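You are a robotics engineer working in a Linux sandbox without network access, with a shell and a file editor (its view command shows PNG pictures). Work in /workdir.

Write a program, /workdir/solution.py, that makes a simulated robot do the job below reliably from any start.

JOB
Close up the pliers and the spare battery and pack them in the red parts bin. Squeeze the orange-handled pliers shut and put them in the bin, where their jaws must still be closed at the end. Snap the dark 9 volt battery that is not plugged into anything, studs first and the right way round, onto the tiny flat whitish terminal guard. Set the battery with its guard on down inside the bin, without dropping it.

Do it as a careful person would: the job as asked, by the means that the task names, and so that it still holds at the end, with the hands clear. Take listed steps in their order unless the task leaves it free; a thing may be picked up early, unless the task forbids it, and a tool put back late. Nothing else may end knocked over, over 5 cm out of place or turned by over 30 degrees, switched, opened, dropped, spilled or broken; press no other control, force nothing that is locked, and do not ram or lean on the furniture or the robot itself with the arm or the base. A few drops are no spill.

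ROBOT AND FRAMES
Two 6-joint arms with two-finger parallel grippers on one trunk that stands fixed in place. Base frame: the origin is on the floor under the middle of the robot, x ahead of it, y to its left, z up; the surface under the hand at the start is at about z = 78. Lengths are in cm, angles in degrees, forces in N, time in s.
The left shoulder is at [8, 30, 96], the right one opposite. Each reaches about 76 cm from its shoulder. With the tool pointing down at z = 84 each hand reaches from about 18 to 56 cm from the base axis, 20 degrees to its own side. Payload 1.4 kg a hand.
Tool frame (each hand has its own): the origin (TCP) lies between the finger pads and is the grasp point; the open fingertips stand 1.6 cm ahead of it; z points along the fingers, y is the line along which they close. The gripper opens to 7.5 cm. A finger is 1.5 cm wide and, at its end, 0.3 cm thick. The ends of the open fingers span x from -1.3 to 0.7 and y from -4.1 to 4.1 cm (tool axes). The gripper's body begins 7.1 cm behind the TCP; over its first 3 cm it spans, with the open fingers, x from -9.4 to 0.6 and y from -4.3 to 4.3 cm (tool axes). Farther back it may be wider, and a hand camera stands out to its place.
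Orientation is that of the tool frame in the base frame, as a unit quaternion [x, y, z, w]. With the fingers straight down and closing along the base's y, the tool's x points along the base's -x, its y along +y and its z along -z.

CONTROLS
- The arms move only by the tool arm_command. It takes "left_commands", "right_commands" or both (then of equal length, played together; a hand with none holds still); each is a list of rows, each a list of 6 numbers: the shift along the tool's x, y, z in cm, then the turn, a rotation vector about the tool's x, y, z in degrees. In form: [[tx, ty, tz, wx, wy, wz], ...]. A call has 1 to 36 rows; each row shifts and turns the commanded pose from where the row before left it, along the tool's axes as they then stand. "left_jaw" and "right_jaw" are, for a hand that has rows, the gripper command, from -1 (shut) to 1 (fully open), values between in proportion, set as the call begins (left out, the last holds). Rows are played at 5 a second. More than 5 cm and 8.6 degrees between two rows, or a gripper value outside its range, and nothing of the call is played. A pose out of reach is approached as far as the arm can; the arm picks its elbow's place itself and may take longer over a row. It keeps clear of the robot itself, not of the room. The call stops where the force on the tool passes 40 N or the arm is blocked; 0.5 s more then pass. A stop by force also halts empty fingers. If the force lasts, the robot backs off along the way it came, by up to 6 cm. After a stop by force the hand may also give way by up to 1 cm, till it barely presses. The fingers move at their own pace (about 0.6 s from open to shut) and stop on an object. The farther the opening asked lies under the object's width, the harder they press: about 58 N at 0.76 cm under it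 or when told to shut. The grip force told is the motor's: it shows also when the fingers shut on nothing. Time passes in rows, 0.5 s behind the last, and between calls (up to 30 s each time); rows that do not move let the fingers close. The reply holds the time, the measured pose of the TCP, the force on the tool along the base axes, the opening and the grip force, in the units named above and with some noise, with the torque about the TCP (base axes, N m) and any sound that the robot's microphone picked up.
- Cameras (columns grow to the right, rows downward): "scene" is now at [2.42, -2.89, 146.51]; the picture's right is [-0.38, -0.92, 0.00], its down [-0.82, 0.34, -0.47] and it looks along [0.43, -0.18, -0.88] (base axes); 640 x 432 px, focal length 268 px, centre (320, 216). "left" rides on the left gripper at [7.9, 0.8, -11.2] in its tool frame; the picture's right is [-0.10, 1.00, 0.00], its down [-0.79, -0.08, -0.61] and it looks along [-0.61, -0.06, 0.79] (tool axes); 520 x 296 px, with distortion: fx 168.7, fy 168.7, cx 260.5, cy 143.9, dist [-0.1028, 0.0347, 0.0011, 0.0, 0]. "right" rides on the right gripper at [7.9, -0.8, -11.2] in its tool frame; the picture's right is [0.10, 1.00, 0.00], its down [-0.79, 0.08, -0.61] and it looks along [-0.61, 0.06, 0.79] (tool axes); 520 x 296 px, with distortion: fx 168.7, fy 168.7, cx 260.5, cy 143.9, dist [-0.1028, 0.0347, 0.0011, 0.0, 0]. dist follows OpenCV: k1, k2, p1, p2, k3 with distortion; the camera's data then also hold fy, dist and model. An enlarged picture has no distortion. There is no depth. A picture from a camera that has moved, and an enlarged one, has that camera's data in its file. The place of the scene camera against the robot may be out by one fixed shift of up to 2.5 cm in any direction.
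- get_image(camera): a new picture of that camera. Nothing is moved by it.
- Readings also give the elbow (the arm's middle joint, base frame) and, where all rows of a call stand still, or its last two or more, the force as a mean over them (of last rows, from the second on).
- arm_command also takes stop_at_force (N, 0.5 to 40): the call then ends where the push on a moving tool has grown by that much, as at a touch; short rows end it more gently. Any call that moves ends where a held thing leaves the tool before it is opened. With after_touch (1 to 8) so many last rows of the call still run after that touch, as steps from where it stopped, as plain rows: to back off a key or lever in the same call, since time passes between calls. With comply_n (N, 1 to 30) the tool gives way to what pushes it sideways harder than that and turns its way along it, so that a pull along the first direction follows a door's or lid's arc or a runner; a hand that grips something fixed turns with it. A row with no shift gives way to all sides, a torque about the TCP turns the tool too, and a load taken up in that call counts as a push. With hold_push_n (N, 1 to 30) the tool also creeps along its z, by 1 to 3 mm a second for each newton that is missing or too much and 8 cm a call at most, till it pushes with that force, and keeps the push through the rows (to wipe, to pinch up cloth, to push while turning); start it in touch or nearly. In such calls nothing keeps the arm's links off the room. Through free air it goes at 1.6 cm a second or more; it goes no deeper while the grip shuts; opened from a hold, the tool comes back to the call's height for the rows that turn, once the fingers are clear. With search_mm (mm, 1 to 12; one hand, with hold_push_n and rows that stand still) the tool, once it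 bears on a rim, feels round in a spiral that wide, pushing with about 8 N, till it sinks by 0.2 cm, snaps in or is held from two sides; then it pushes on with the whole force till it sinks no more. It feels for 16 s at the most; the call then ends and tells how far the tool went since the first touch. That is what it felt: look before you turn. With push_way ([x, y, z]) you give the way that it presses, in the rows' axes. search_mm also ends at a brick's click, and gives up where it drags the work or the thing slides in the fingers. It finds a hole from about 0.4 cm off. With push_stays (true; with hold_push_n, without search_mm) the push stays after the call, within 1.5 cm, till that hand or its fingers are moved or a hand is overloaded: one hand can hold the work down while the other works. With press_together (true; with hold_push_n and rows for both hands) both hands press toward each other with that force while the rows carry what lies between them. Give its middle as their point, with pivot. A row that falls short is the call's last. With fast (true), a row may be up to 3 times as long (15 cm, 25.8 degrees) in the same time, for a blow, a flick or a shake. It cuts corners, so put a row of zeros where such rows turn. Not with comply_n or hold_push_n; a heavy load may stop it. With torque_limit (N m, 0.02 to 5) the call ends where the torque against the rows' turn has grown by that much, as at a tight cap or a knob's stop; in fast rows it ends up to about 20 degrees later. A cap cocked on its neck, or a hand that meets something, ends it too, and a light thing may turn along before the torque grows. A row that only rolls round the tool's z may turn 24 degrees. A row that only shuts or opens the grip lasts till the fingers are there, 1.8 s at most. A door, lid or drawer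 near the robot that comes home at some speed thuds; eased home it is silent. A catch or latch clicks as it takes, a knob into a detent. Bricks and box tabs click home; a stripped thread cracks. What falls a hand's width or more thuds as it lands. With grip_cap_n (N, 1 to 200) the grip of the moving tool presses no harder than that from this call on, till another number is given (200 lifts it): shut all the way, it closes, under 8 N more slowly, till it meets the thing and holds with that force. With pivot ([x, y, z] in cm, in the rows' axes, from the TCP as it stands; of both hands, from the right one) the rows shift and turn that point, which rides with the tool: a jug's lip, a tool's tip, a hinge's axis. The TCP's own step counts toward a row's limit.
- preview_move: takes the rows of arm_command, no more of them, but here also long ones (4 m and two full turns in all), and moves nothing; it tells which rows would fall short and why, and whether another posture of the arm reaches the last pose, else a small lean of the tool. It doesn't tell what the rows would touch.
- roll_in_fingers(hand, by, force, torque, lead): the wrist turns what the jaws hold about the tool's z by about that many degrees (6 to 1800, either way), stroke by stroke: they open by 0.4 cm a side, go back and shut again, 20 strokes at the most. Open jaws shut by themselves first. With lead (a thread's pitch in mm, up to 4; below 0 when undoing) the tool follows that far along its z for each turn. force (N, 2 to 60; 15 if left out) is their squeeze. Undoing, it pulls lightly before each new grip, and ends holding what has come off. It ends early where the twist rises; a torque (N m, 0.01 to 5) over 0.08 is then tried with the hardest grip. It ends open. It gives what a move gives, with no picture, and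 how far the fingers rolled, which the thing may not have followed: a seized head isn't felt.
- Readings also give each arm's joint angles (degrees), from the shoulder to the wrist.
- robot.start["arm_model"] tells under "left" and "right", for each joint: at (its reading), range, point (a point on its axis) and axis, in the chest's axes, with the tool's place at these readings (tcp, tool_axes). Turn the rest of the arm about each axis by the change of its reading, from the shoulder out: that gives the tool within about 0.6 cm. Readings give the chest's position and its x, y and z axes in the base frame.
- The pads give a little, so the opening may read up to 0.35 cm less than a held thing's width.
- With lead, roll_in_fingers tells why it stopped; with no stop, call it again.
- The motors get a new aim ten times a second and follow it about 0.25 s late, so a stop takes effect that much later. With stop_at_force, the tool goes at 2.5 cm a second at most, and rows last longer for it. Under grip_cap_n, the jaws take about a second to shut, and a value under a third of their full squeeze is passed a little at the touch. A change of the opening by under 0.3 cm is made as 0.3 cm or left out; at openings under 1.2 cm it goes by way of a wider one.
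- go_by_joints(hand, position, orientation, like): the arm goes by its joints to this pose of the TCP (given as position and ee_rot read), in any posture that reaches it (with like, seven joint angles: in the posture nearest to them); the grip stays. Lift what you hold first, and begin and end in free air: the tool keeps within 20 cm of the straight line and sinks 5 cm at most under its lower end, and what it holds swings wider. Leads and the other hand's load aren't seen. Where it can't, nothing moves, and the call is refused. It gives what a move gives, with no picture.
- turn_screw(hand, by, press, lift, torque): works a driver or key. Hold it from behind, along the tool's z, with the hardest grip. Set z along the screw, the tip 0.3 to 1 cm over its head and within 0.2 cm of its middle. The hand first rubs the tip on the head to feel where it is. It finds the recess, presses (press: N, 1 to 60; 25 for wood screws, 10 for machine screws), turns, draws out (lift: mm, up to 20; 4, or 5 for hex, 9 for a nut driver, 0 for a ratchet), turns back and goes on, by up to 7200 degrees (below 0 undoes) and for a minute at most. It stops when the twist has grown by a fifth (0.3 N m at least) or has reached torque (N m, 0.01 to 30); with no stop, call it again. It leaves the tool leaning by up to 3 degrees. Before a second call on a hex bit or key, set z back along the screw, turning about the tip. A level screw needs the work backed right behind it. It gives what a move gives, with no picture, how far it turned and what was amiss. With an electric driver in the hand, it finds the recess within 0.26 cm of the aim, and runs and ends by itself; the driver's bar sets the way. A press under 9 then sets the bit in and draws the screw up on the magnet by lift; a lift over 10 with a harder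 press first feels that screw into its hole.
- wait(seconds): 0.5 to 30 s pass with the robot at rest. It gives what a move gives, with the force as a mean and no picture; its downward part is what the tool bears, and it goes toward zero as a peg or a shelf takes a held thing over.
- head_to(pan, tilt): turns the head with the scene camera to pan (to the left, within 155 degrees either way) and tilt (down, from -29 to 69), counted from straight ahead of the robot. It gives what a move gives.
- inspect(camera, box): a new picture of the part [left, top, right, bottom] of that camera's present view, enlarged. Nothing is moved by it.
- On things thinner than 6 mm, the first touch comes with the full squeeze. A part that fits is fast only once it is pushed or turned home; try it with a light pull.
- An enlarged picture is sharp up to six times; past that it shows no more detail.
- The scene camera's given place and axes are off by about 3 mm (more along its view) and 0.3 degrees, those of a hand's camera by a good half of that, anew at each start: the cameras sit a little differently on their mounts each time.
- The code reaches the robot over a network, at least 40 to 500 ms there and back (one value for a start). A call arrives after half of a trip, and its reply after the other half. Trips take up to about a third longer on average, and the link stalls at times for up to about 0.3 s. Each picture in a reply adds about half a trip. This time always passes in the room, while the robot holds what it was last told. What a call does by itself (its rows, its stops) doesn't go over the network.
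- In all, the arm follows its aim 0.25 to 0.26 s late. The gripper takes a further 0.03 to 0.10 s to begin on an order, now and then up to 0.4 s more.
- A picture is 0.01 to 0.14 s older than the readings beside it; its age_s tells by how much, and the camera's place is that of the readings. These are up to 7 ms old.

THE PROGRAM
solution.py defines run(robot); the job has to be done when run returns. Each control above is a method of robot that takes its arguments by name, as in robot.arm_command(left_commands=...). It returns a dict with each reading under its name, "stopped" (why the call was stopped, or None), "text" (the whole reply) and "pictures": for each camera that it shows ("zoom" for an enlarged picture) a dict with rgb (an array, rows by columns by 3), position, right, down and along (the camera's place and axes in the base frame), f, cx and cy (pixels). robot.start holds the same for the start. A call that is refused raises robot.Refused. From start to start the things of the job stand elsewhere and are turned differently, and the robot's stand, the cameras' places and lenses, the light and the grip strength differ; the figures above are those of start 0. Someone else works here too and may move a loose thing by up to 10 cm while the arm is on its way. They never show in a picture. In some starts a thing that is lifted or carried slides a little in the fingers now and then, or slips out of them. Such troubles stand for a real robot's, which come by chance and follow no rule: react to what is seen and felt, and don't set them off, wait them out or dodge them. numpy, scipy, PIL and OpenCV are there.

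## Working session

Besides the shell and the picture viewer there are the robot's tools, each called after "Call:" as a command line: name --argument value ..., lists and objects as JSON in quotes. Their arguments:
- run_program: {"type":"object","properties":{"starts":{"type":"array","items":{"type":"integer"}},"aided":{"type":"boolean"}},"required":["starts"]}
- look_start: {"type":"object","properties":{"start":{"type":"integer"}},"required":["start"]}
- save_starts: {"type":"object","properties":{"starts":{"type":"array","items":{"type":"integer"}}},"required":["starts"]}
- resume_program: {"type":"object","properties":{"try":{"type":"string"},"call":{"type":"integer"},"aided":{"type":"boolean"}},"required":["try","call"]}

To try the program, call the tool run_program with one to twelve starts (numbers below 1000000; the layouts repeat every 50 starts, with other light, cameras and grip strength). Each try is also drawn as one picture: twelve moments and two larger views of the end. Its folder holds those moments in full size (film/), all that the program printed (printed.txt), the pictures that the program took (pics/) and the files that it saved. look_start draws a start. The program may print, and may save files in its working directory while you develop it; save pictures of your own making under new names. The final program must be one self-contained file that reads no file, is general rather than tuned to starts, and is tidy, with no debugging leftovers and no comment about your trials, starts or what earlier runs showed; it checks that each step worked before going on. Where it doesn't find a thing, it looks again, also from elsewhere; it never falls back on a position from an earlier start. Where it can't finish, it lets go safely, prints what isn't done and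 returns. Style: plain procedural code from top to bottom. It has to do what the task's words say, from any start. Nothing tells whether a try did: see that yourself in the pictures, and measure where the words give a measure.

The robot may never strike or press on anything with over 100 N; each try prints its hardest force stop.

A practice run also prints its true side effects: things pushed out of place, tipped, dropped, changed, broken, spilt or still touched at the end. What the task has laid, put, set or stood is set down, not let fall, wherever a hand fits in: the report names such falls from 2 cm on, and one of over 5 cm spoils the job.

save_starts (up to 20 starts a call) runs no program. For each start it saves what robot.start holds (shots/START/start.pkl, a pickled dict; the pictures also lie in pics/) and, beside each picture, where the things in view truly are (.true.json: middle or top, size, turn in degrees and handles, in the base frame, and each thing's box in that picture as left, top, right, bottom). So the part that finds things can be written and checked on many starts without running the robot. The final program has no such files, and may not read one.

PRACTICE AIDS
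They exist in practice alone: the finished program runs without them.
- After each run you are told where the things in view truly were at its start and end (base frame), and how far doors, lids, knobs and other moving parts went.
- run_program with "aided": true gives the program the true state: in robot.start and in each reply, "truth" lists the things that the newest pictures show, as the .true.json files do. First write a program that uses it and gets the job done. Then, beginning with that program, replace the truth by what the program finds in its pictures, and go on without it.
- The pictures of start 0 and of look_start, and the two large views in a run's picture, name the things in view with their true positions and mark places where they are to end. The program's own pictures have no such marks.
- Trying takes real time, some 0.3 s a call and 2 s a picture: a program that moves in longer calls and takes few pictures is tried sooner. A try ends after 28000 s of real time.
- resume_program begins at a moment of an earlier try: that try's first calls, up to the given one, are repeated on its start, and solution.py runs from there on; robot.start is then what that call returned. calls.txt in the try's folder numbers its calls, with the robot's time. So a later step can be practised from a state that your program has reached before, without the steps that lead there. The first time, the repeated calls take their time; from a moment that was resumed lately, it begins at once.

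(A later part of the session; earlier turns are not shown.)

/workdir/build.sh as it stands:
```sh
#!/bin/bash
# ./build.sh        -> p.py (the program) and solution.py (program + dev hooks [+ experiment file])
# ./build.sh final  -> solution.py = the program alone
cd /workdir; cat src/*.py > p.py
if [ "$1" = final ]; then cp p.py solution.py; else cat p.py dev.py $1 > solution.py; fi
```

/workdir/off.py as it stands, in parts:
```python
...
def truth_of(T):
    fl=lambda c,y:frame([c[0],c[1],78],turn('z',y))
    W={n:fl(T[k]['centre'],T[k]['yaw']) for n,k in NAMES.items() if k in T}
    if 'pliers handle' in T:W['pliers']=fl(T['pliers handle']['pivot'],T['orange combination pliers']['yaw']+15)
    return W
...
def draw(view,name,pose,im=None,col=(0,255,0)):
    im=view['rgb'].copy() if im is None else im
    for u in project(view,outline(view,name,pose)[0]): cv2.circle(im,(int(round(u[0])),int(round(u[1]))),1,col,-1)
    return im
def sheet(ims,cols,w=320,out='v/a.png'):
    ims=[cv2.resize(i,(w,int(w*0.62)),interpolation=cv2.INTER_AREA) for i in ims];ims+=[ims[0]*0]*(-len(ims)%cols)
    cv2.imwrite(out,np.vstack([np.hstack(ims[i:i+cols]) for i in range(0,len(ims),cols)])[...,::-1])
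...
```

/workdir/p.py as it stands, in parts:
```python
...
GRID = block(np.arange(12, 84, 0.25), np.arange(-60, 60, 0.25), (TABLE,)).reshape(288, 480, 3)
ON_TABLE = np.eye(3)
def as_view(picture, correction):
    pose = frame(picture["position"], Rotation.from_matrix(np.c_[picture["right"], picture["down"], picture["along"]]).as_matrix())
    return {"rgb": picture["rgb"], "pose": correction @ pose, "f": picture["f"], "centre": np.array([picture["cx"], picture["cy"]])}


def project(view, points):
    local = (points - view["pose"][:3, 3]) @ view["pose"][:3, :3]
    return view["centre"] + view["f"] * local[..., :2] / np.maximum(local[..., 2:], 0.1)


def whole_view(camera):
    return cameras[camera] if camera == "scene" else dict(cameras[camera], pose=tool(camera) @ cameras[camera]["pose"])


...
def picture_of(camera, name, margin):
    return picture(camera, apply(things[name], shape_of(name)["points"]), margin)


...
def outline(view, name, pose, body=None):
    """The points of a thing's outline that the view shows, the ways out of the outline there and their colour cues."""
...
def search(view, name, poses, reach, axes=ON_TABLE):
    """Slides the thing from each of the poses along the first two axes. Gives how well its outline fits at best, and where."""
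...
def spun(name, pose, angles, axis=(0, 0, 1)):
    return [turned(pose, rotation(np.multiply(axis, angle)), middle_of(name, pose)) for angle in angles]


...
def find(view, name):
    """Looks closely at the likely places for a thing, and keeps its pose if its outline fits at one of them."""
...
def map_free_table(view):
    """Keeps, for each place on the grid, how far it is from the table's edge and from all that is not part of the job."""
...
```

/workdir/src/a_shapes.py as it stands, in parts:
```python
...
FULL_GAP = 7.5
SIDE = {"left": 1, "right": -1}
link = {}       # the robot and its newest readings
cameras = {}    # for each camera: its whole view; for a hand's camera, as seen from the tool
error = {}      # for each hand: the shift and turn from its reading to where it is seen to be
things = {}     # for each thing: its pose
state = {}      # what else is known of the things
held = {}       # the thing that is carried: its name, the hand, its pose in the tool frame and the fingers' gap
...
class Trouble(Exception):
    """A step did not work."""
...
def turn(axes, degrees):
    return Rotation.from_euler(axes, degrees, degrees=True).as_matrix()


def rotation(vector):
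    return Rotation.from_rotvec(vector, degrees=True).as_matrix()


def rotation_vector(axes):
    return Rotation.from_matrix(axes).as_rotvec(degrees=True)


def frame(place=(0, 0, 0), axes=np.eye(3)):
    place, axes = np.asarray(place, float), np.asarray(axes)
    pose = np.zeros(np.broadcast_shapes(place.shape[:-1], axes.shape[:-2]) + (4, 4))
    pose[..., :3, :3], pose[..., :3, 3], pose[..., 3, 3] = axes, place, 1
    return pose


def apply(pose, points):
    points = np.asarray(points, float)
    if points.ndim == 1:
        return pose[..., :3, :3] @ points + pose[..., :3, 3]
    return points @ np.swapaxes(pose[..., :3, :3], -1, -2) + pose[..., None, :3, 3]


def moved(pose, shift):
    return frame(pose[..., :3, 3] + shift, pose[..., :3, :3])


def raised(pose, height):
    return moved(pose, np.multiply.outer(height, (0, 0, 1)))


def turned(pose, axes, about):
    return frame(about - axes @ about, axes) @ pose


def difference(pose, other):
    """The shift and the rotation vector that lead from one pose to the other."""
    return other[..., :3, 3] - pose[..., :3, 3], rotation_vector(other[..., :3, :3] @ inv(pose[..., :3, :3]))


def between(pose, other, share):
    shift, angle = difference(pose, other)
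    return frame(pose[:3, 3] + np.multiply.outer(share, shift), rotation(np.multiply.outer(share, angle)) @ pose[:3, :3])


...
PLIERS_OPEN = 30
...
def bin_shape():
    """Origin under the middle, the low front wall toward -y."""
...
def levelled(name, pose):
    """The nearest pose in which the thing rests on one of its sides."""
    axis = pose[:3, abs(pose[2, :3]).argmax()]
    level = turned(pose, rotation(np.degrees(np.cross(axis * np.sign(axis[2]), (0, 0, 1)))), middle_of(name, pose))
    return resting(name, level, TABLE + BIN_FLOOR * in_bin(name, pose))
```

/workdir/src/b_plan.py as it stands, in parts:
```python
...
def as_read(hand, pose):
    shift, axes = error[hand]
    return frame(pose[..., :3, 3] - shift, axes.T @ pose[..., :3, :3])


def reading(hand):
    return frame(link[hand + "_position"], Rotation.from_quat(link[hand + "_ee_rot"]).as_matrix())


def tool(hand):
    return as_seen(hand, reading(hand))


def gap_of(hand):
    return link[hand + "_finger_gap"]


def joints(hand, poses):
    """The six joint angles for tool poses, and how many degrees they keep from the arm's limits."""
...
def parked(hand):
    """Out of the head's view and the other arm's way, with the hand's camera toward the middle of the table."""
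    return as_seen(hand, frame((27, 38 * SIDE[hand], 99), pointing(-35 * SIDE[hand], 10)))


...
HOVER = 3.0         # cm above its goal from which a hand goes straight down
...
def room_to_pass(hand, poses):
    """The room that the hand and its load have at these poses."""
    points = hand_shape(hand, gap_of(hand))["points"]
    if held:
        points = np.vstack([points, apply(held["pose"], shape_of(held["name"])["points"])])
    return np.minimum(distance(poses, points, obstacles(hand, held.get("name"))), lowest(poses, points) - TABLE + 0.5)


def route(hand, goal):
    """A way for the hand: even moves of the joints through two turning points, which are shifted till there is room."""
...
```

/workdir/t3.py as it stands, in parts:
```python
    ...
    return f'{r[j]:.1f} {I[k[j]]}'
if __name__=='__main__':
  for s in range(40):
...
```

```bash
cd /workdir && cat > src/d_motion.py <<'E'


# ---------------------------------------------------------------- moving

def note(reply):
    link.update(reply)
    if held:
        things[held["name"]] = tool(held["hand"]) @ held["pose"]


def apart(pose, other):
    """How far apart poses are, in cm, with 2.5 degrees counted as a cm."""
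    shift, angle = difference(pose, other)
    return np.maximum(norm(shift, axis=-1), norm(angle, axis=-1) / 2.5)


def command(hand, poses):
    """Moves the hand's aim by the steps from where the hand is through the poses."""
    way = [reading(hand)]
    for pose in as_read(hand, np.reshape(poses, (-1, 4, 4))):
        count = int(apart(way[-1], pose) / 3) + 1
        way += list(between(way[-1], pose, np.arange(1, count + 1) / count))
    steps = inv(way[:-1]) @ way[1:]
    note(link["robot"].arm_command(**{hand + "_commands": np.c_[steps[:, :3, 3], rotation_vector(steps[:, :3, :3])].tolist()}))
    if held.get("hand") == hand and gap_of(hand) < held["gap"] - 1:
        raise Trouble(f"the {held.pop('name')} slipped out of the fingers")
    if link["stopped"]:
        raise Trouble(link["stopped"])


def set_gap(hand, gap, force=200):
    note(link["robot"].arm_command(**{hand + "_commands": [[0.0] * 6], hand + "_jaw": 2 * gap / FULL_GAP - 1}, grip_cap_n=force))
    note(link["robot"].wait(seconds=0.5))


def follow(hand, path, carefully):
    """Goes along a path; carefully, in short steps that each make good what the last fell short, and no further if it is held up."""
    length = np.r_[0, np.cumsum(apart(path[:-1], path[1:]))]
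    step, rows = (0.5, 2) if carefully else (2, 7)
    marks = path[np.searchsorted(length, np.linspace(0, length[-1], int(length[-1] / step) + 2)[1:] - 1e-6)]
    lag = np.zeros(3)
    for i in range(0, len(marks), rows):
        command(hand, marks[i:i + rows])
        lag += marks[i:i + rows][-1, :3, 3] - tool(hand)[:3, 3]
        if carefully and norm(lag) > 2.8:
            command(hand, moved(tool(hand), -lag))
            raise Trouble(f"the {hand} hand was held up")


def settle(hand, goal):
    for _ in range(4):
        if apart(tool(hand), goal) > 0.15:
            command(hand, between(tool(hand), goal, 0.8))


def rise(hand, height=HOVER):
    follow(hand, raised(tool(hand), np.linspace(0, height, 50)), carefully=True)


def lower(hand, goal, beyond=0.0):
    """Goes straight down to the goal, or so far beyond it, unless the hand meets something. Gives its height over the goal."""
    stalled, limit = 0.0, 2.0
    while (height := tool(hand)[2, 3] - goal[2, 3]) > 0.07 - beyond:
        step = min(0.5 if height > 1.5 else 0.25, height + beyond)
        command(hand, raised(between(tool(hand), raised(goal, height), 0.7), -step))
        sunk = height - (tool(hand)[2, 3] - goal[2, 3])
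        stalled, limit = (0.0, 0.7) if sunk > max(0.5 * step, 0.08) else (stalled + step - sunk, limit)
        if stalled > limit:
            command(hand, raised(tool(hand), stalled))
            break
    return tool(hand)[2, 3] - goal[2, 3]


def travel(hand, goal):
    """Takes the hand to the goal. Before a tight last stretch it looks at the bin and plans that stretch anew."""
    for last_stretch in (False, True):
        path, least = route(hand, goal)
        if least < -0.3:
            raise Trouble(f"the {hand} hand has no free way")
        roomy = np.flatnonzero(room_to_pass(hand, path[::10]) > 2) * 10
        start, end = (len(path), len(path)) if last_stretch or not len(roomy) else (roomy[0], roomy[-1] + 1)
        if start > 0:
            follow(hand, path[:start + 1], carefully=True)
        if end > start + 1:
            follow(hand, path[start:end], carefully=False)
        if end == len(path):
            break
        settle(hand, path[end - 1])
        sight_bin(hand)
    settle(hand, goal)


def park(*hands):
    for hand in hands:
        if apart(tool(hand), parked(hand)) > 4:
            travel(hand, parked(hand))
E
cat > src/e_look.py <<'E'


# ---------------------------------------------------------------- looking

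def correct(hand, change):
    """Sets the hand's readings right, so that what it saw at some pose comes to lie at change @ pose."""
    shift, angle = difference(reading(hand), change @ tool(hand))
    error[hand] = shift, rotation(angle)
    note({})


def sight_bin(hand, reach=2.5):
    """Sets the hand's readings right by the bin, if its camera shows enough of that."""
    points = apply(things["bin"], bin_shape()["points"])
    if len(outline(whole_view(hand), "bin", things["bin"])[0]) < 90:
        return False
    view = picture(hand, points, reach)
    pose = search(view, "bin", spun("bin", things["bin"], (-4, 0, 4)), reach)[1]
    share, pose = fit(view, "bin", pose, (2, 2, 1, 3, 3, 3), things["bin"])
    share, pose = fit(view, "bin", pose, (2, 2, 1, 3, 3, 3), things["bin"])
    if share > 0.55:
        correct(hand, things["bin"] @ inv(pose))
    return share > 0.55


def look(hand, name, reach=2.0):
    """Finds a thing that lies before the hand's camera anew, and sets the hand's height and tilt right by it."""
    view = picture_of(hand, name, reach)
    pose = search(view, name, spun(name, things[name], (-10, -5, 0, 5, 10)), reach)[1]
    share, pose = fit(view, name, pose, (3, 3, 0.6, 1, 1, 10))
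    if share < 0.55:
        raise Trouble(f"the {name} is not where it was")
    things[name] = levelled(name, pose)
    correct(hand, things[name] @ inv(pose))
    return view


def check_grip():
    """Finds how the carried thing lies in the fingers. Gives how far it has slid."""
    name, hand, before = held["name"], held["hand"], held["pose"]
    view, axes = picture_of(hand, name, 1.0), tool(hand)[:3, [0, 2, 1]]
    spread = 0.5, 0.5, 0.2, 2, 2, 6
    share, pose = fit(view, name, things[name], spread, axes=axes)
    if share < 0.7:
        poses = [turned(things[name], rotation(axes[:, 2] * angle), tool(hand)[:3, 3]) for angle in range(-40, 41, 4)]
        again = fit(view, name, search(view, name, poses, 1.5, axes)[1], spread, axes=axes)
        share, pose = max((share, pose), again, key=lambda trial: trial[0])
    if share < 0.45:
        raise Trouble(f"the {name} cannot be seen in the fingers")
    held.update(pose=inv(tool(hand)) @ pose, gap=gap_of(hand))
    note({})
    return apart(before, held["pose"])


def survey(*names):
    """Finds the bin and these things from the head, and whatever it misses from the hands."""
    park("left", "right")
    for name in names:
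        things.pop(name, None)
    before = things.get("bin")
    view = picture("scene", GRID.reshape(-1, 3))
    for name in ("bin", *names):
        find(view, name)
    if "bin" not in things:
        raise Trouble("the bin cannot be found")
    for name in set(things) - {"bin", *names}:
        things[name] = things["bin"] @ inv(before) @ things[name]
    map_free_table(picture("scene", GRID.reshape(-1, 3)))
    for hand in SIDE:
        sight_bin(hand, 6.0)
E
cat > src/f_job.py <<'E'


def begin(robot):
    link["robot"] = robot
    note(robot.start)
    state.update({"opening": PLIERS_OPEN, "guarded": False, "head error": 0.0})
    for hand in SIDE:
        error[hand] = np.zeros(3), np.eye(3)
        cameras[hand] = dict(as_view(robot.start["pictures"][hand], inv(reading(hand))), camera=hand)
    note(robot.head_to(pan=0, tilt=57))
    cameras["scene"] = dict(as_view(robot.get_image(camera="scene")["pictures"]["scene"], np.eye(4)), camera="scene")
E
cat > dev.py <<'E'


# ================================================================ development hooks
import pickle as _pickle, time as _time, copy as _copy, builtins as _b, traceback as _tb
np.set_printoptions(precision=2, suppress=True, linewidth=190)
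_LOG = open('log.txt', 'w'); _T = {}; _N = [0]
_NAMES = {'bin': 'red parts bin', 'battery': 'spare 9 volt battery', 'guard': 'battery terminal guard', 'pliers': 'orange combination pliers'}
def log(*a): _b.print(f"[{link.get('clock', 0):.0f}]", *a, file=_LOG, flush=True)
def print(*a): log('PRINT', *a); _b.print(*a)
def _yaw(X): return float(np.degrees(np.arctan2(X[1, 0], X[0, 0])))
def _d(X): return f"{X[:3, 3]} y{_yaw(X):.1f} t{np.degrees(np.arccos(np.clip(X[2, 2], -1, 1))):.1f}"
def _tr(n):
    t = _T.get(_NAMES[n], {}); s = f"{t.get('centre')} y{t.get('yaw')} t{t.get('tilt')}"
    if n == 'pliers' and 'pliers handle' in _T: s += f" pivot {_T['pliers handle'].get('pivot')} open {_T['pliers handle'].get('now')}"
    return s
class _Robot:
    def __init__(s, r): s.r = r; s.start = r.start; s.Refused = r.Refused; s.see(r.start)
    def see(s, reply):
        for t in reply.get('truth', []): _T[t['name']] = t
        return reply
    def __getattr__(s, k):
        def call(**kw):
            r = s.see(getattr(s.r, k)(**kw)); _N[0] += 1
            if r.get('stopped') or r.get('heard'): log('  !!', k, _N[0], r.get('stopped'), r.get('heard'))
            return r
        return call
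_views = []
def _snapshot(view, tag):
    _views.append({'tag': tag, 'view': {k: v for k, v in view.items() if isinstance(k, str)}, 'things': _copy.deepcopy(things), 'state': {k: v for k, v in state.items() if k != 'free'},
                   'held': _copy.deepcopy(held), 'error': _copy.deepcopy(error), 'T': _copy.deepcopy({k: v for k, v in _T.items() if k in _NAMES.values() or k == 'pliers handle'}),
                   'link': {k: v for k, v in link.items() if k not in ('robot', 'pictures', 'truth', 'arm_model')}, 'call': _N[0]})
_picture = picture
def picture(camera, points, margin=0.0):
    v = _picture(camera, points, margin); _snapshot(v, camera); v['n'] = len(_views) - 1
    return v
_fit = fit
def fit(view, name, pose, spread, prior=None, axes=ON_TABLE):
    share, out = _fit(view, name, pose, spread, prior, axes)
    if 'n' in view: _views[view['n']].setdefault('fits', []).append((name, share, out, state['opening'], state['guarded']))
    if view['camera'] != 'scene': log(f"   fit #{view.get('n')} {view['camera']} {name} {share:.2f} moved {difference(pose, out)[0]} {difference(pose, out)[1]}")
    return share, out
def _wrap(name, after=None, before=None):
    f = globals()[name]
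    def g(*a, **k):
        if before: log(name, before(*a, **k))
        r = f(*a, **k)
        if after: log(name, '->', after(r, *a, **k))
        return r
    globals()[name] = g
_err = lambda h: f"err {error[h][0]} {rotation_vector(error[h][1])}"
_wrap('find', lambda r, v, n: f"{n} {_d(things[n]) if n in things else None} open {state['opening']} head {state['head error']:.2f} TRUE {_tr(n)}")
_wrap('sight_bin', lambda r, h, *a: f"{h} {r} {_err(h)}")
_wrap('look', lambda r, h, n, *a, **k: f"{h} {n} {_d(things[n])} {_err(h)} TRUE {_tr(n)}")
_wrap('check_grip', lambda r: f"slid {r:.2f} gap {held['gap']} in tool {held['pose'][:3, 3]} now {_d(things[held['name']])} TRUE {_tr(held['name'])}")
_wrap('route', lambda r, h, g: f"{h} to {g[:3, 3]} q {joints(h, g)[0][0].round()} least {r[1]:.2f} top {r[0][:, 2, 3].max():.0f} call {_N[0]}")
_wrap('lower', lambda r, h, g, *a, **k: f"{h} height {r:.2f} off {difference(g, tool(h))[0]} {difference(g, tool(h))[1]} F {link[h + '_contact_force']}")
_wrap('set_gap', lambda r, h, g, *a, **k: f"{h} {g:.1f}: {gap_of(h)} force {link[h + '_gripper_force']}")
_wrap('choose', lambda r, n, *a, **k: f"{n} {r[0]} width {r[2]} grip z {r[1][:3, 2]} goal {_d(r[3])} final {r[4]}")
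_run = globals().get('run')
def run(robot):
    t0 = _time.time()
    try: (globals().get('experiment') or _run)(_Robot(robot))
    except Exception: log(_tb.format_exc()); _b.print(_tb.format_exc())
    finally:
        log('END calls', _N[0], 'real', round(_time.time() - t0), 'cpu', round(_time.process_time()))
        for n in _NAMES: log('  truth', n, _tr(n))
        _pickle.dump(_views, open('views.pkl', 'wb'))
E
cat > x1.py <<'E'
def experiment(robot):
    begin(robot)
    survey("pliers", "battery", "guard")
    for n in ('pliers','battery','guard'):
        c=np.array(_T[_NAMES[n]]['centre'])+things['bin'][:3,3]*[1,1,0]-np.array(_T[_NAMES['bin']]['centre'])*[1,1,0]
        picture('scene',c[None],15 if n=='pliers' else 4)
E
./build.sh x1.py
```

```text
(no output)
```

Call:
run_program --starts '[2,6,31,28]' --aided true

```text
start 2: the program ran to its end; ended at 20 s after 25 calls; force stops 0; side effects: none; picture: runs/012_start2/film.png
truly, at the start (base frame, cm): pliers handle middle [31.4, -19.4, 78.9], turned to 30.0 degrees (shut 0.0, open 30.0); orange combination pliers middle [34.8, -15.1, 78.9], turned -32.0 degrees; battery terminal guard middle [48.8, 21.9, 78.3], turned -33.0 degrees; spare 9 volt battery middle [53.0, 25.0, 80.3], turned -90.0 degrees; short red wire middle [59.5, -21.6, 78.2], turned -116.0 degrees; cream surface socket middle [69.9, 35.8, 80.0], turned -84.0 degrees; red parts bin middle [55.0, -2.0, 84.2], turned 0.0 degrees; light blue cable middle [72.6, -30.9, 78.8]; white cable middle [75.4, -35.0, 79.2]; white triple switch middle [71.9, 9.1, 79.2], turned -93.0 degrees; dark blue cable middle [80.2, -36.0, 78.3]; clear-handled screwdriver middle [73.4, -0.5, 78.8], turned 17.0 degrees; tall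 blue housing middle [61.5, 68.5, 81.2], turned -104.0 degrees
truly, at the end (base frame, cm): pliers handle middle [31.4, -19.4, 78.9], turned to 30.0 degrees (shut 0.0, open 30.0); orange combination pliers middle [34.8, -15.1, 78.9], turned -32.0 degrees; battery terminal guard middle [48.8, 21.9, 78.3], turned -33.0 degrees; spare 9 volt battery middle [53.0, 25.0, 80.3], turned -90.0 degrees
truly, parts that move: pliers handle turns from 0 (shut) to 30 (open) degrees: 30 at the start, 30 to 30 on the way, 30 at the end

start 6: the program ran to its end; ended at 16 s after 19 calls; force stops 0; side effects: none; picture: runs/012_start6/film.png
truly, at the start (base frame, cm): pliers handle middle [32.9, -31.6, 78.9], turned to 30.0 degrees (shut 0.0, open 30.0); orange combination pliers middle [38.0, -33.5, 78.9], turned -104.0 degrees; battery terminal guard middle [26.3, 9.6, 78.3], turned -159.0 degrees; short red wire middle [54.5, -31.6, 78.2], turned -116.0 degrees; spare 9 volt battery middle [48.0, 15.0, 80.3], turned -90.0 degrees; red parts bin middle [50.0, -9.5, 84.2], turned 178.0 degrees; cream surface socket middle [64.9, 25.8, 80.0], turned -84.0 degrees; light blue cable middle [67.6, -40.9, 78.8]; clear-handled screwdriver middle [68.4, -10.5, 78.8], turned 17.0 degrees; tall blue housing middle [56.5, 58.5, 81.2], turned -104.0 degrees; white cable middle [70.4, -45.0, 79.2]; single-stripped blue lead middle [71.2, -8.0, 78.2], turned 179.0 degrees; white switch third rocker middle [65.0, -0.8, 80.4], turned to 7.0 degrees (shut -7.0, open 7.0); dark blue cable middle [75.2, -46.0, 78.3]; white switch second rocker middle [66.9, -0.9, 80.4], turned to 7.0 degrees (shut -7.0, open 7.0); white triple switch middle [66.9, -0.9,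 79.2], turned -93.0 degrees
truly, at the end (base frame, cm): pliers handle middle [32.9, -31.6, 78.9], turned to 30.0 degrees (shut 0.0, open 30.0); orange combination pliers middle [38.0, -33.5, 78.9], turned -104.0 degrees; battery terminal guard middle [26.3, 9.6, 78.3], turned -159.0 degrees; spare 9 volt battery middle [48.0, 15.0, 80.3], turned -90.0 degrees; red parts bin middle [50.0, -9.5, 84.2], turned 178.0 degrees; tall blue housing middle [56.5, 58.5, 81.2], turned -104.0 degrees; cream surface socket middle [64.9, 25.8, 80.0], turned -84.0 degrees
truly, parts that move: pliers handle turns from 0 (shut) to 30 (open) degrees: 30 at the start, 30 to 30 on the way, 30 at the end; white switch third rocker turns from -7 (shut) to 7 (open) degrees: 7 at the start, 7 to 7 on the way, 7 at the end; white switch second rocker turns from -7 (shut) to 7 (open) degrees: 7 at the start, 7 to 7 on the way, 7 at the end; white switch first rocker turns from -7 (shut) to 7 (open) degrees: -7 at the start, -7 to -7 on the way, -7 at the end

start 31: the program ran to its end; ended at 26 s after 24 calls; force stops 0; side effects: none; picture: runs/012_start31/film.png
truly, at the start (base frame, cm): pliers handle middle [31.0, -11.3, 78.9], turned to 30.0 degrees (shut 0.0, open 30.0); orange combination pliers middle [35.4, -8.0, 78.9], turned -48.0 degrees; battery terminal guard middle [40.0, 15.1, 78.3], turned -157.0 degrees; spare 9 volt battery middle [53.0, 25.0, 80.3], turned -90.0 degrees; short red wire middle [59.5, -21.6, 78.2], turned -116.0 degrees; red parts bin middle [54.8, 10.3, 84.2], turned 0.0 degrees; cream surface socket middle [69.9, 35.8, 80.0], turned -84.0 degrees; light blue cable middle [72.6, -30.9, 78.8]; white cable middle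 [75.4, -35.0, 79.2]; white triple switch middle [71.9, 9.1, 79.2], turned -93.0 degrees; white switch first rocker middle [73.9, 9.0, 80.4], turned to -7.0 degrees (shut -7.0, open 7.0); single-stripped white lead middle [71.5, 3.7, 78.2], turned -168.0 degrees; dark blue cable middle [80.2, -36.0, 78.3]; clear-handled screwdriver middle [73.4, -0.5, 78.8], turned 17.0 degrees; dark red cable middle [81.3, -38.9, 78.8]
truly, at the end (base frame, cm): pliers handle middle [31.0, -11.3, 78.9], turned to 30.0 degrees (shut 0.0, open 30.0); orange combination pliers middle [35.4, -8.0, 78.9], turned -48.0 degrees; battery terminal guard middle [40.0, 15.1, 78.3], turned -157.0 degrees; spare 9 volt battery middle [53.0, 25.0, 80.3], turned -90.0 degrees; red parts bin middle [54.8, 10.3, 84.2], turned 0.0 degrees
truly, parts that move: pliers handle turns from 0 (shut) to 30 (open) degrees: 30 at the start, 30 to 30 on the way, 30 at the end; white switch first rocker turns from -7 (shut) to 7 (open) degrees: -7 at the start, -7 to -7 on the way, -7 at the end

start 28: the program ran to its end; ended at 21 s after 21 calls; force stops 0; side effects: none; picture: runs/012_start28/film.png
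truly, at the start (base frame, cm): pliers handle middle [36.6, -11.0, 78.9], turned to 30.0 degrees (shut 0.0, open 30.0); orange combination pliers middle [42.0, -10.9, 78.9], turned -83.0 degrees; battery terminal guard middle [52.5, 18.5, 78.3], turned -153.0 degrees; spare 9 volt battery middle [58.0, 20.0, 80.3], turned -90.0 degrees; short red wire middle [64.5, -26.6, 78.2], turned -116.0 degrees; red parts bin middle [59.7, -1.8, 84.2], turned 172.0 degrees; cream surface socket middle [74.9, 30.8, 80.0], turned -84.0 degrees; light blue cable middle [77.6, -35.9, 78.8]; white cable middle [80.4, -40.0, 79.2]; tall blue housing middle [66.5, 63.5, 81.2], turned -104.0 degrees
truly, at the end (base frame, cm): pliers handle middle [36.6, -11.0, 78.9], turned to 30.0 degrees (shut 0.0, open 30.0); orange combination pliers middle [42.0, -10.9, 78.9], turned -83.0 degrees; battery terminal guard middle [52.5, 18.5, 78.3], turned -153.0 degrees; spare 9 volt battery middle [58.0, 20.0, 80.3], turned -90.0 degrees
truly, parts that move: pliers handle turns from 0 (shut) to 30 (open) degrees: 30 at the start, 30 to 30 on the way, 30 at the end
```

```bash
cd /workdir && for s in 2 6 31 28; do echo == $s; cut -c1-200 runs/012_start$s/log.txt; done
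cat > views.py <<'E'
"""python3 views.py run cols width [indices]  -> v/a.png with the last fit of each picture drawn"""
from off import *
def restore(V):
    things.clear();things.update(V['things']);state.update(V['state']);held.clear();held.update(V['held']);error.update(V['error']);link.update(V['link'])
    return dict(V['view'])
def load(run): return pickle.load(open(f'runs/{run}/views.pkl','rb'))
if __name__=='__main__':
    ims=[]
    for run in sys.argv[1].split(','):
      Vs=load(run)
      for i in [int(a) for a in sys.argv[4:]] or range(len(Vs)):
        if i>=len(Vs):continue
        V=Vs[i];v=restore(V);im=v['rgb'].copy();tag=f"{run[-2:]}#{i} {V['tag']}"
        if V.get('fits'):
            n,sh,X,state['opening'],state['guarded']=max(V['fits'],key=lambda f:f[1]);draw(v,n,X,im);tag+=f" {n} {sh:.2f}"
        cv2.putText(im,tag,(4,22),0,0.7,(0,255,255),2);ims.append(im)
    sheet(ims,int(sys.argv[2]),int(sys.argv[3]))
E
python3 views.py 012_start2,012_start28 4 400
```

```text
== 2
[1] route -> left to [27. 38. 99.] q [ 18. -10. 110.  74.  -8.  52.] least 3.10 top 99 call 2
[9] route -> right to [ 27. -38.  99.] q [-18. -10. 110.  74.   8. -52.] least 3.10 top 99 call 8
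[15] find -> bin [56.69 -2.39 78.  ] y-0.0 t0.0 open 30 head -0.49 TRUE [55.0, -2.0, 84.2] y0.0 t0
[15] find -> pliers None open 30 head -0.49 TRUE [34.8, -15.1, 78.9] y-32.0 t0 pivot [37.7, -18.4, 78.9] open 30.0
[15] find -> battery [54.77 24.71 78.  ] y90.5 t0.0 open 30 head -0.49 TRUE [53.0, 25.0, 80.3] y-90.0 t0
[15] find -> guard [50.41 21.56 78.  ] y146.8 t0.0 open 30 head -0.49 TRUE [48.8, 21.9, 78.3] y-33.0 t0
[15]    fit #7 left bin 0.89 moved [-0.26 -1.25 -0.84] [-0.87 -1.59 -5.11]
[15]    fit #7 left bin 0.89 moved [-0.  0. -0.] [ 0.01 -0.   -0.  ]
[15] sight_bin -> left True err [ 3.52 -0.48  2.19] [0.92 1.56 1.11]
[15]    fit #8 right bin 1.00 moved [ 0.84  1.61 -2.27] [-0.44  4.6   4.95]
[15]    fit #8 right bin 1.00 moved [ 0.    0.   -0.01] [-0.03  0.01  0.  ]
[15] sight_bin -> right True err [ 1.54  1.17 -0.27] [ 0.62 -4.59 -0.95]
[15] END calls 25 real 34 cpu 3
[15]   truth bin [55.0, -2.0, 84.2] y0.0 t0
[15]   truth battery [53.0, 25.0, 80.3] y-90.0 t0
[15]   truth guard [48.8, 21.9, 78.3] y-33.0 t0
[15]   truth pliers [34.8, -15.1, 78.9] y-32.0 t0 pivot [37.7, -18.4, 78.9] open 30.0
== 6
[1] route -> left to [27. 38. 99.] q [ 18. -10. 110.  74.  -8.  52.] least 3.10 top 99 call 2
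[5] route -> right to [ 27. -38.  99.] q [-18. -10. 110.  74.   8. -52.] least 3.10 top 99 call 4
[9] find -> bin [49.   -8.48 78.  ] y178.8 t0.0 open 30 head -0.52 TRUE [50.0, -9.5, 84.2] y178.0 t0
[9] find -> pliers None open 30 head -0.52 TRUE [38.0, -33.5, 78.9] y-104.0 t0 pivot [35.8, -37.3, 78.9] open 30.0
[9] find -> battery [46.96 15.89 78.  ] y90.1 t0.0 open 30 head -0.52 TRUE [48.0, 15.0, 80.3] y-90.0 t0
[9] find -> guard [25.19 10.5  78.  ] y20.7 t0.0 open 30 head -0.52 TRUE [26.3, 9.6, 78.3] y-159.0 t0
[9] sight_bin -> left False err [0. 0. 0.] [0. 0. 0.]
[9]    fit #8 right bin 1.00 moved [ 0.52 -0.09 -0.01] [-1.5  -0.82 -2.73]
[9]    fit #8 right bin 1.00 moved [ 0.  0. -0.] [-0.01 -0.   -0.01]
[9] sight_bin -> right True err [-0.52  1.4  -0.3 ] [1.48 0.88 6.73]
[9] END calls 19 real 27 cpu 4
[9]   truth bin [50.0, -9.5, 84.2] y178.0 t0
[9]   truth battery [48.0, 15.0, 80.3] y-90.0 t0
[9]   truth guard [26.3, 9.6, 78.3] y-159.0 t0
[9]   truth pliers [38.0, -33.5, 78.9] y-104.0 t0 pivot [35.8, -37.3, 78.9] open 30.0
== 31
[1] route -> left to [27. 38. 99.] q [ 18. -10. 110.  74.  -8.  52.] least 3.10 top 99 call 2
[9] route -> right to [ 27. -38.  99.] q [-18. -10. 110.  74.   8. -52.] least 3.10 top 99 call 7
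[16] find -> bin [53.31 10.61 78.  ] y-0.1 t0.0 open 30 head -0.62 TRUE [54.8, 10.3, 84.2] y0.0 t0
[16] find -> pliers None open 30 head -0.62 TRUE [35.4, -8.0, 78.9] y-48.0 t0 pivot [37.3, -12.0, 78.9] open 30.0
[16] find -> battery None open 30 head -0.62 TRUE [53.0, 25.0, 80.3] y-90.0 t0
[16] find -> guard [38.35 15.4  78.  ] y23.3 t0.0 open 30 head -0.62 TRUE [40.0, 15.1, 78.3] y-157.0 t0
[16]    fit #8 left bin 0.91 moved [ 0.69 -0.3  -0.82] [0.51 2.08 3.44]
[16]    fit #8 left bin 0.91 moved [ 0.01 -0.01 -0.01] [0.01 0.   0.01]
[16] sight_bin -> left True err [-1.31 -0.22 -0.38] [-0.44 -2.1   0.56]
[16] sight_bin -> right False err [0. 0. 0.] [0. 0. 0.]
[16] END calls 24 real 39 cpu 3
[16]   truth bin [54.8, 10.3, 84.2] y0.0 t0
[16]   truth battery [53.0, 25.0, 80.3] y-90.0 t0
[16]   truth guard [40.0, 15.1, 78.3] y-157.0 t0
[16]   truth pliers [35.4, -8.0, 78.9] y-48.0 t0 pivot [37.3, -12.0, 78.9] open 30.0
== 28
[1] route -> left to [27. 38. 99.] q [ 18. -10. 110.  74.  -8.  52.] least 3.10 top 99 call 2
[10] route -> right to [ 27. -38.  99.] q [-18. -10. 110.  74.   8. -52.] least 3.10 top 99 call 8
[13] find -> bin [60.87 -2.77 78.  ] y171.8 t0.0 open 30 head -0.35 TRUE [59.7, -1.8, 84.2] y172.0 t0
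[13] find -> pliers None open 9 head -0.35 TRUE [42.0, -10.9, 78.9] y-83.0 t0 pivot [41.3, -15.3, 78.9] open 30.0
[13] find -> battery [59.11 19.1  78.  ] y89.9 t0.0 open 9 head -0.35 TRUE [58.0, 20.0, 80.3] y-90.0 t0
[13] find -> guard [53.51 17.58 78.  ] y26.9 t0.0 open 9 head -0.35 TRUE [52.5, 18.5, 78.3] y-153.0 t0
[13] sight_bin -> left False err [0. 0. 0.] [0. 0. 0.]
[13]    fit #7 right bin 1.00 moved [-0.07  0.43 -0.67] [-0.75  0.41  6.77]
[13]    fit #7 right bin 1.00 moved [ 0.  0. -0.] [0. 0. 0.]
[13] sight_bin -> right True err [ 1.16 -0.46 -0.03] [ 0.76 -0.39 -2.77]
[13] END calls 21 real 33 cpu 3
[13]   truth bin [59.7, -1.8, 84.2] y172.0 t0
[13]   truth battery [58.0, 20.0, 80.3] y-90.0 t0
[13]   truth guard [52.5, 18.5, 78.3] y-153.0 t0
[13]   truth pliers [42.0, -10.9, 78.9] y-83.0 t0 pivot [41.3, -15.3, 78.9] open 30.0
```

View /workdir/v/a.png

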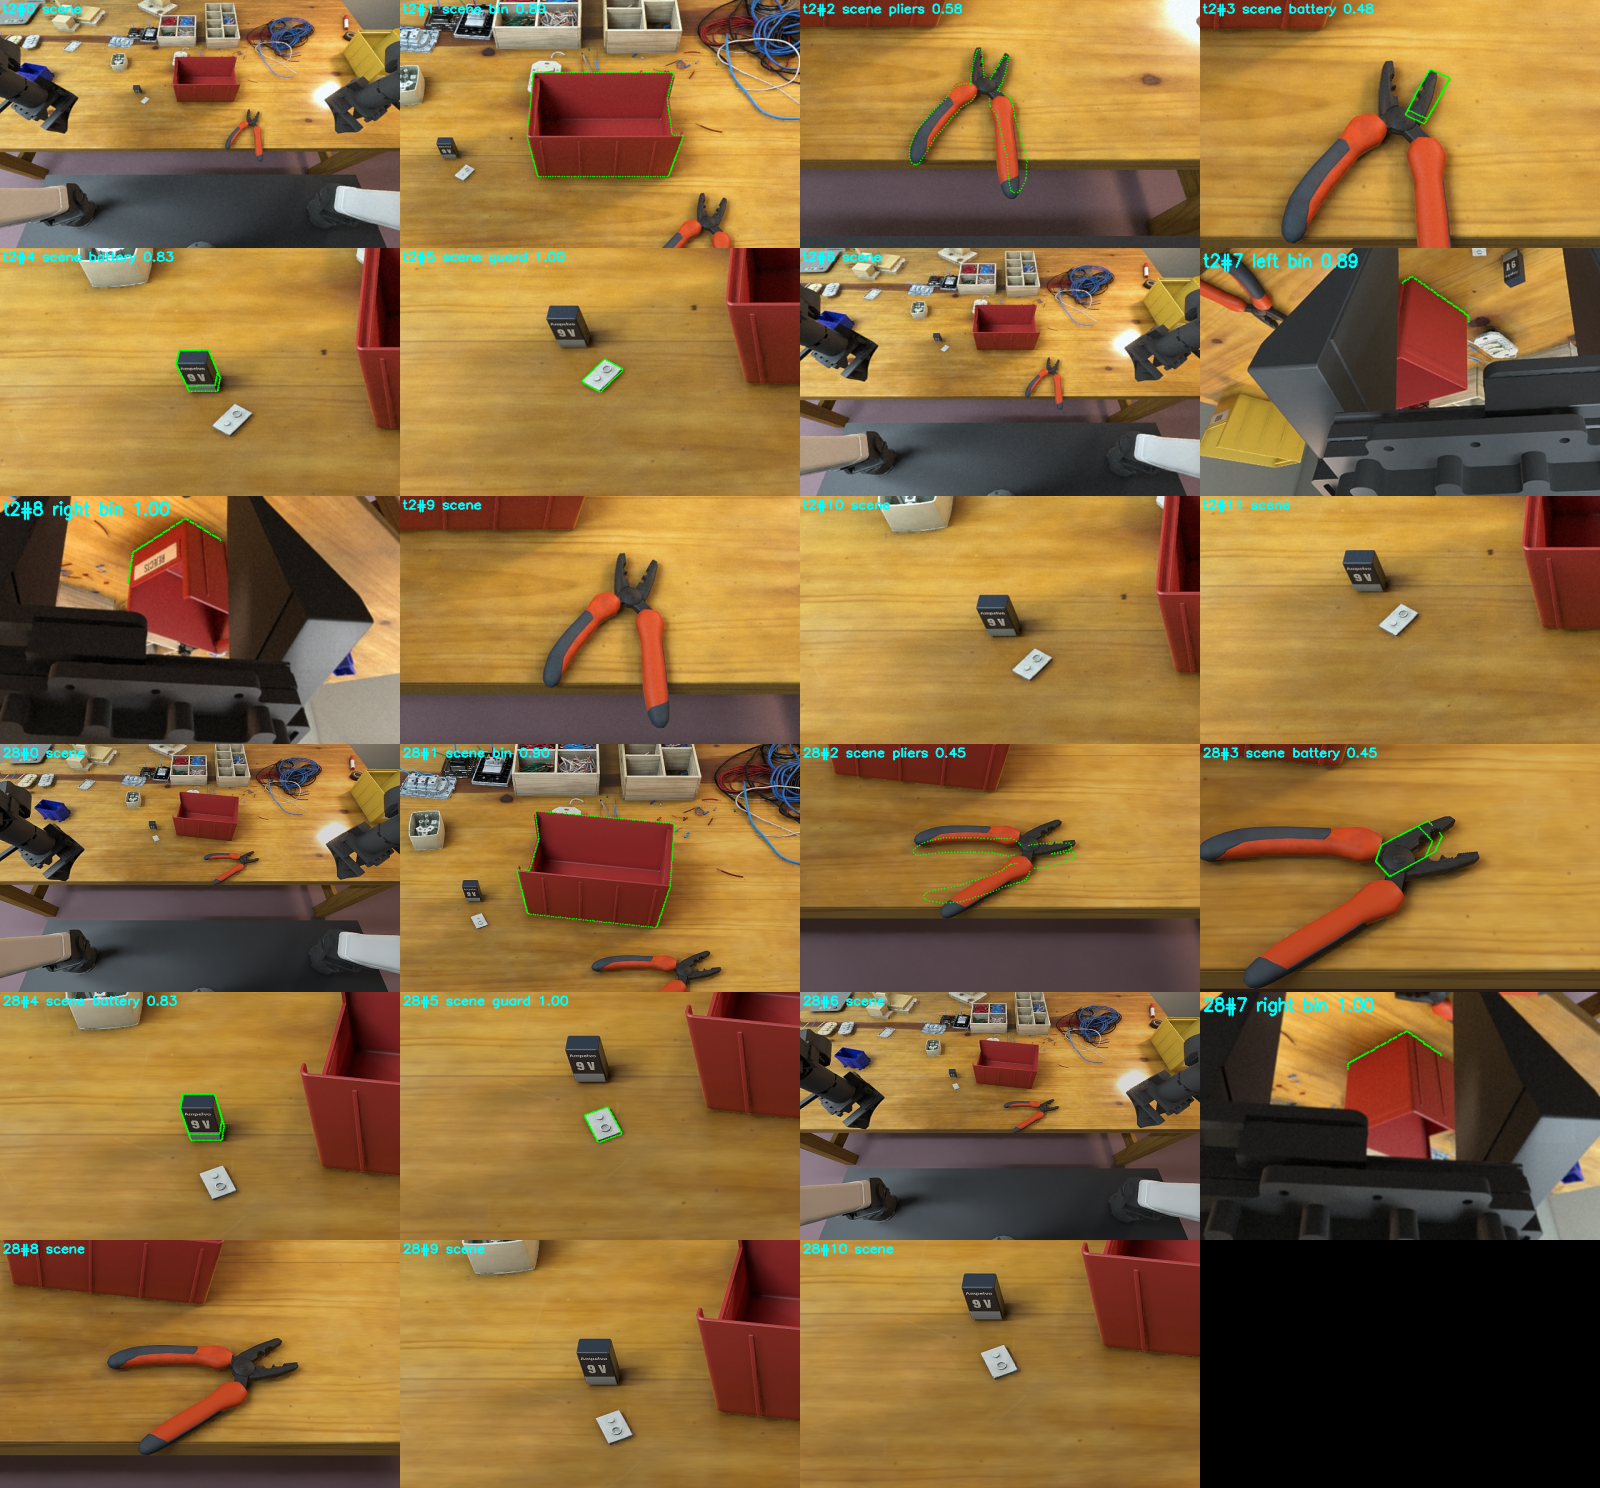

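```bash
cd /workdir && cat > t6.py <<'E'
from views import *
ims=[]
for run in ('012_start2','012_start28','012_start6','012_start31'):
    V=load(run)[-3];v=restore(V);W=truth_of(V['T']);X=moved(W['pliers'],things['bin'][:3,3]-W['bin'][:3,3])
    k=32;g=np.stack(np.meshgrid(np.arange(-16,8,1/k),np.arange(8,-8,-1/k),[0.9]),-1)[:,:,0]
    im=cv2.remap(v['rgb'],project(v,apply(X,g.reshape(-1,3)).reshape(g.shape)).astype('f4'),None,cv2.INTER_CUBIC)
    state['opening']=30;P=outline(v,'pliers',X)[0];e=v['pose'][:3,3];P=e+(P-e)*((78.9-e[2])/(P[:,2]-e[2]))[:,None]
    for x,y,_ in apply(inv(X),P): cv2.circle(im,(int((x+16)*k),int((8-y)*k)),1,(0,255,0),-1)
    print(apply(inv(X),e));ims.append(im)
cv2.imwrite('v/a.png',np.vstack([np.hstack(ims[:2]),np.hstack(ims[2:])])[...,::-1])
E
python3 t6.py
```

```text
[-39.6   7.5  68.7]
[-29.6 -29.8  68.9]
[-36.8 -30.4  68.7]
[-33.3  -7.7  68.6]
```

View /workdir/v/a.png

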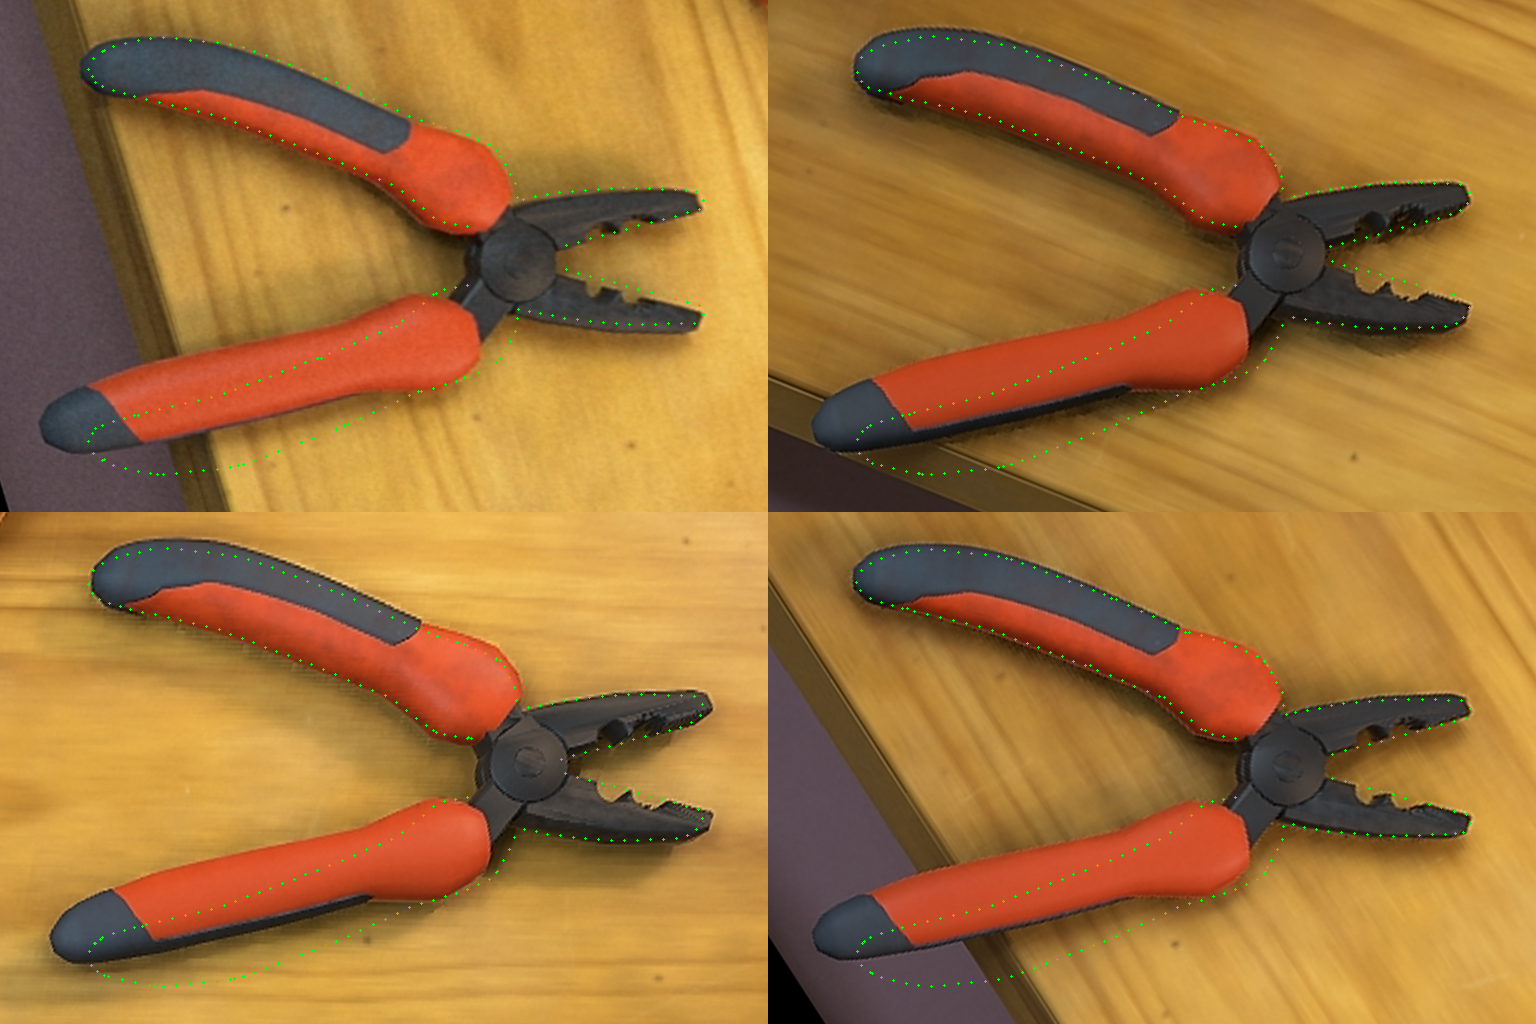

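```bash
cd /workdir && python3 - <<'E'
import json
for t in json.load(open('shots/6/pics/000_scene.true.json'))['things']:
    if 'pliers' in t['name'] or 'bin' in t['name']: print(t)
E
cat > t6.py <<'E'
from views import *
ims=[]
for run in ('012_start6','012_start31'):
  for sg in (1,-1):
    V=load(run)[-3];v=restore(V);W=truth_of(V['T']);X=moved(W['pliers'],things['bin'][:3,3]-W['bin'][:3,3])@frame(axes=turn('z',-sg*15))
    k=60;g=np.stack(np.meshgrid(np.arange(-17,8,1/k),sg*np.arange(4.5,-2,-1/k),[0.9]),-1)[:,:,0]
    im=cv2.remap(v['rgb'],project(v,apply(X,g.reshape(-1,3)).reshape(g.shape)).astype('f4'),None,cv2.INTER_CUBIC)
    for x in range(-16,8):
        cv2.putText(im,str(x),((x+17)*k-10,14),0,.5,(255,255,255),1)
        for y in range(-1,5):cv2.drawMarker(im,((x+17)*k,int((4.5-y)*k)),(0,255,0) if y else (0,255,255),0,7)
    ims.append(im)
cv2.imwrite('v/a.png',np.vstack(ims)[...,::-1])
E
python3 t6.py
```

```text
{'name': 'pliers handle', 'centre': [32.9, -31.6, 78.9], 'moves': 'turns', 'axis': [0.0, 0.0, 1.0], 'pivot': [35.8, -37.3, 78.9], 'now': 30.0, 'shut_open': [0.0, 30.0], 'box': [394, 208, 458, 235]}
{'name': 'orange combination pliers', 'centre': [38.0, -33.5, 78.9], 'size': [20.3, 5.8, 1.8], 'yaw': -104.0, 'tilt': 0, 'foot_top_z': [78.0, 79.8], 'box': [393, 195, 461, 222]}
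{'name': 'red parts bin', 'centre': [50.0, -9.5, 84.2], 'size': [15.0, 23.5, 12.5], 'yaw': 178.0, 'tilt': 0, 'foot_top_z': [78.0, 90.5], 'handles': [[50.3, 1.9, 84.5]], 'box': [308, 133, 394, 197]}
```

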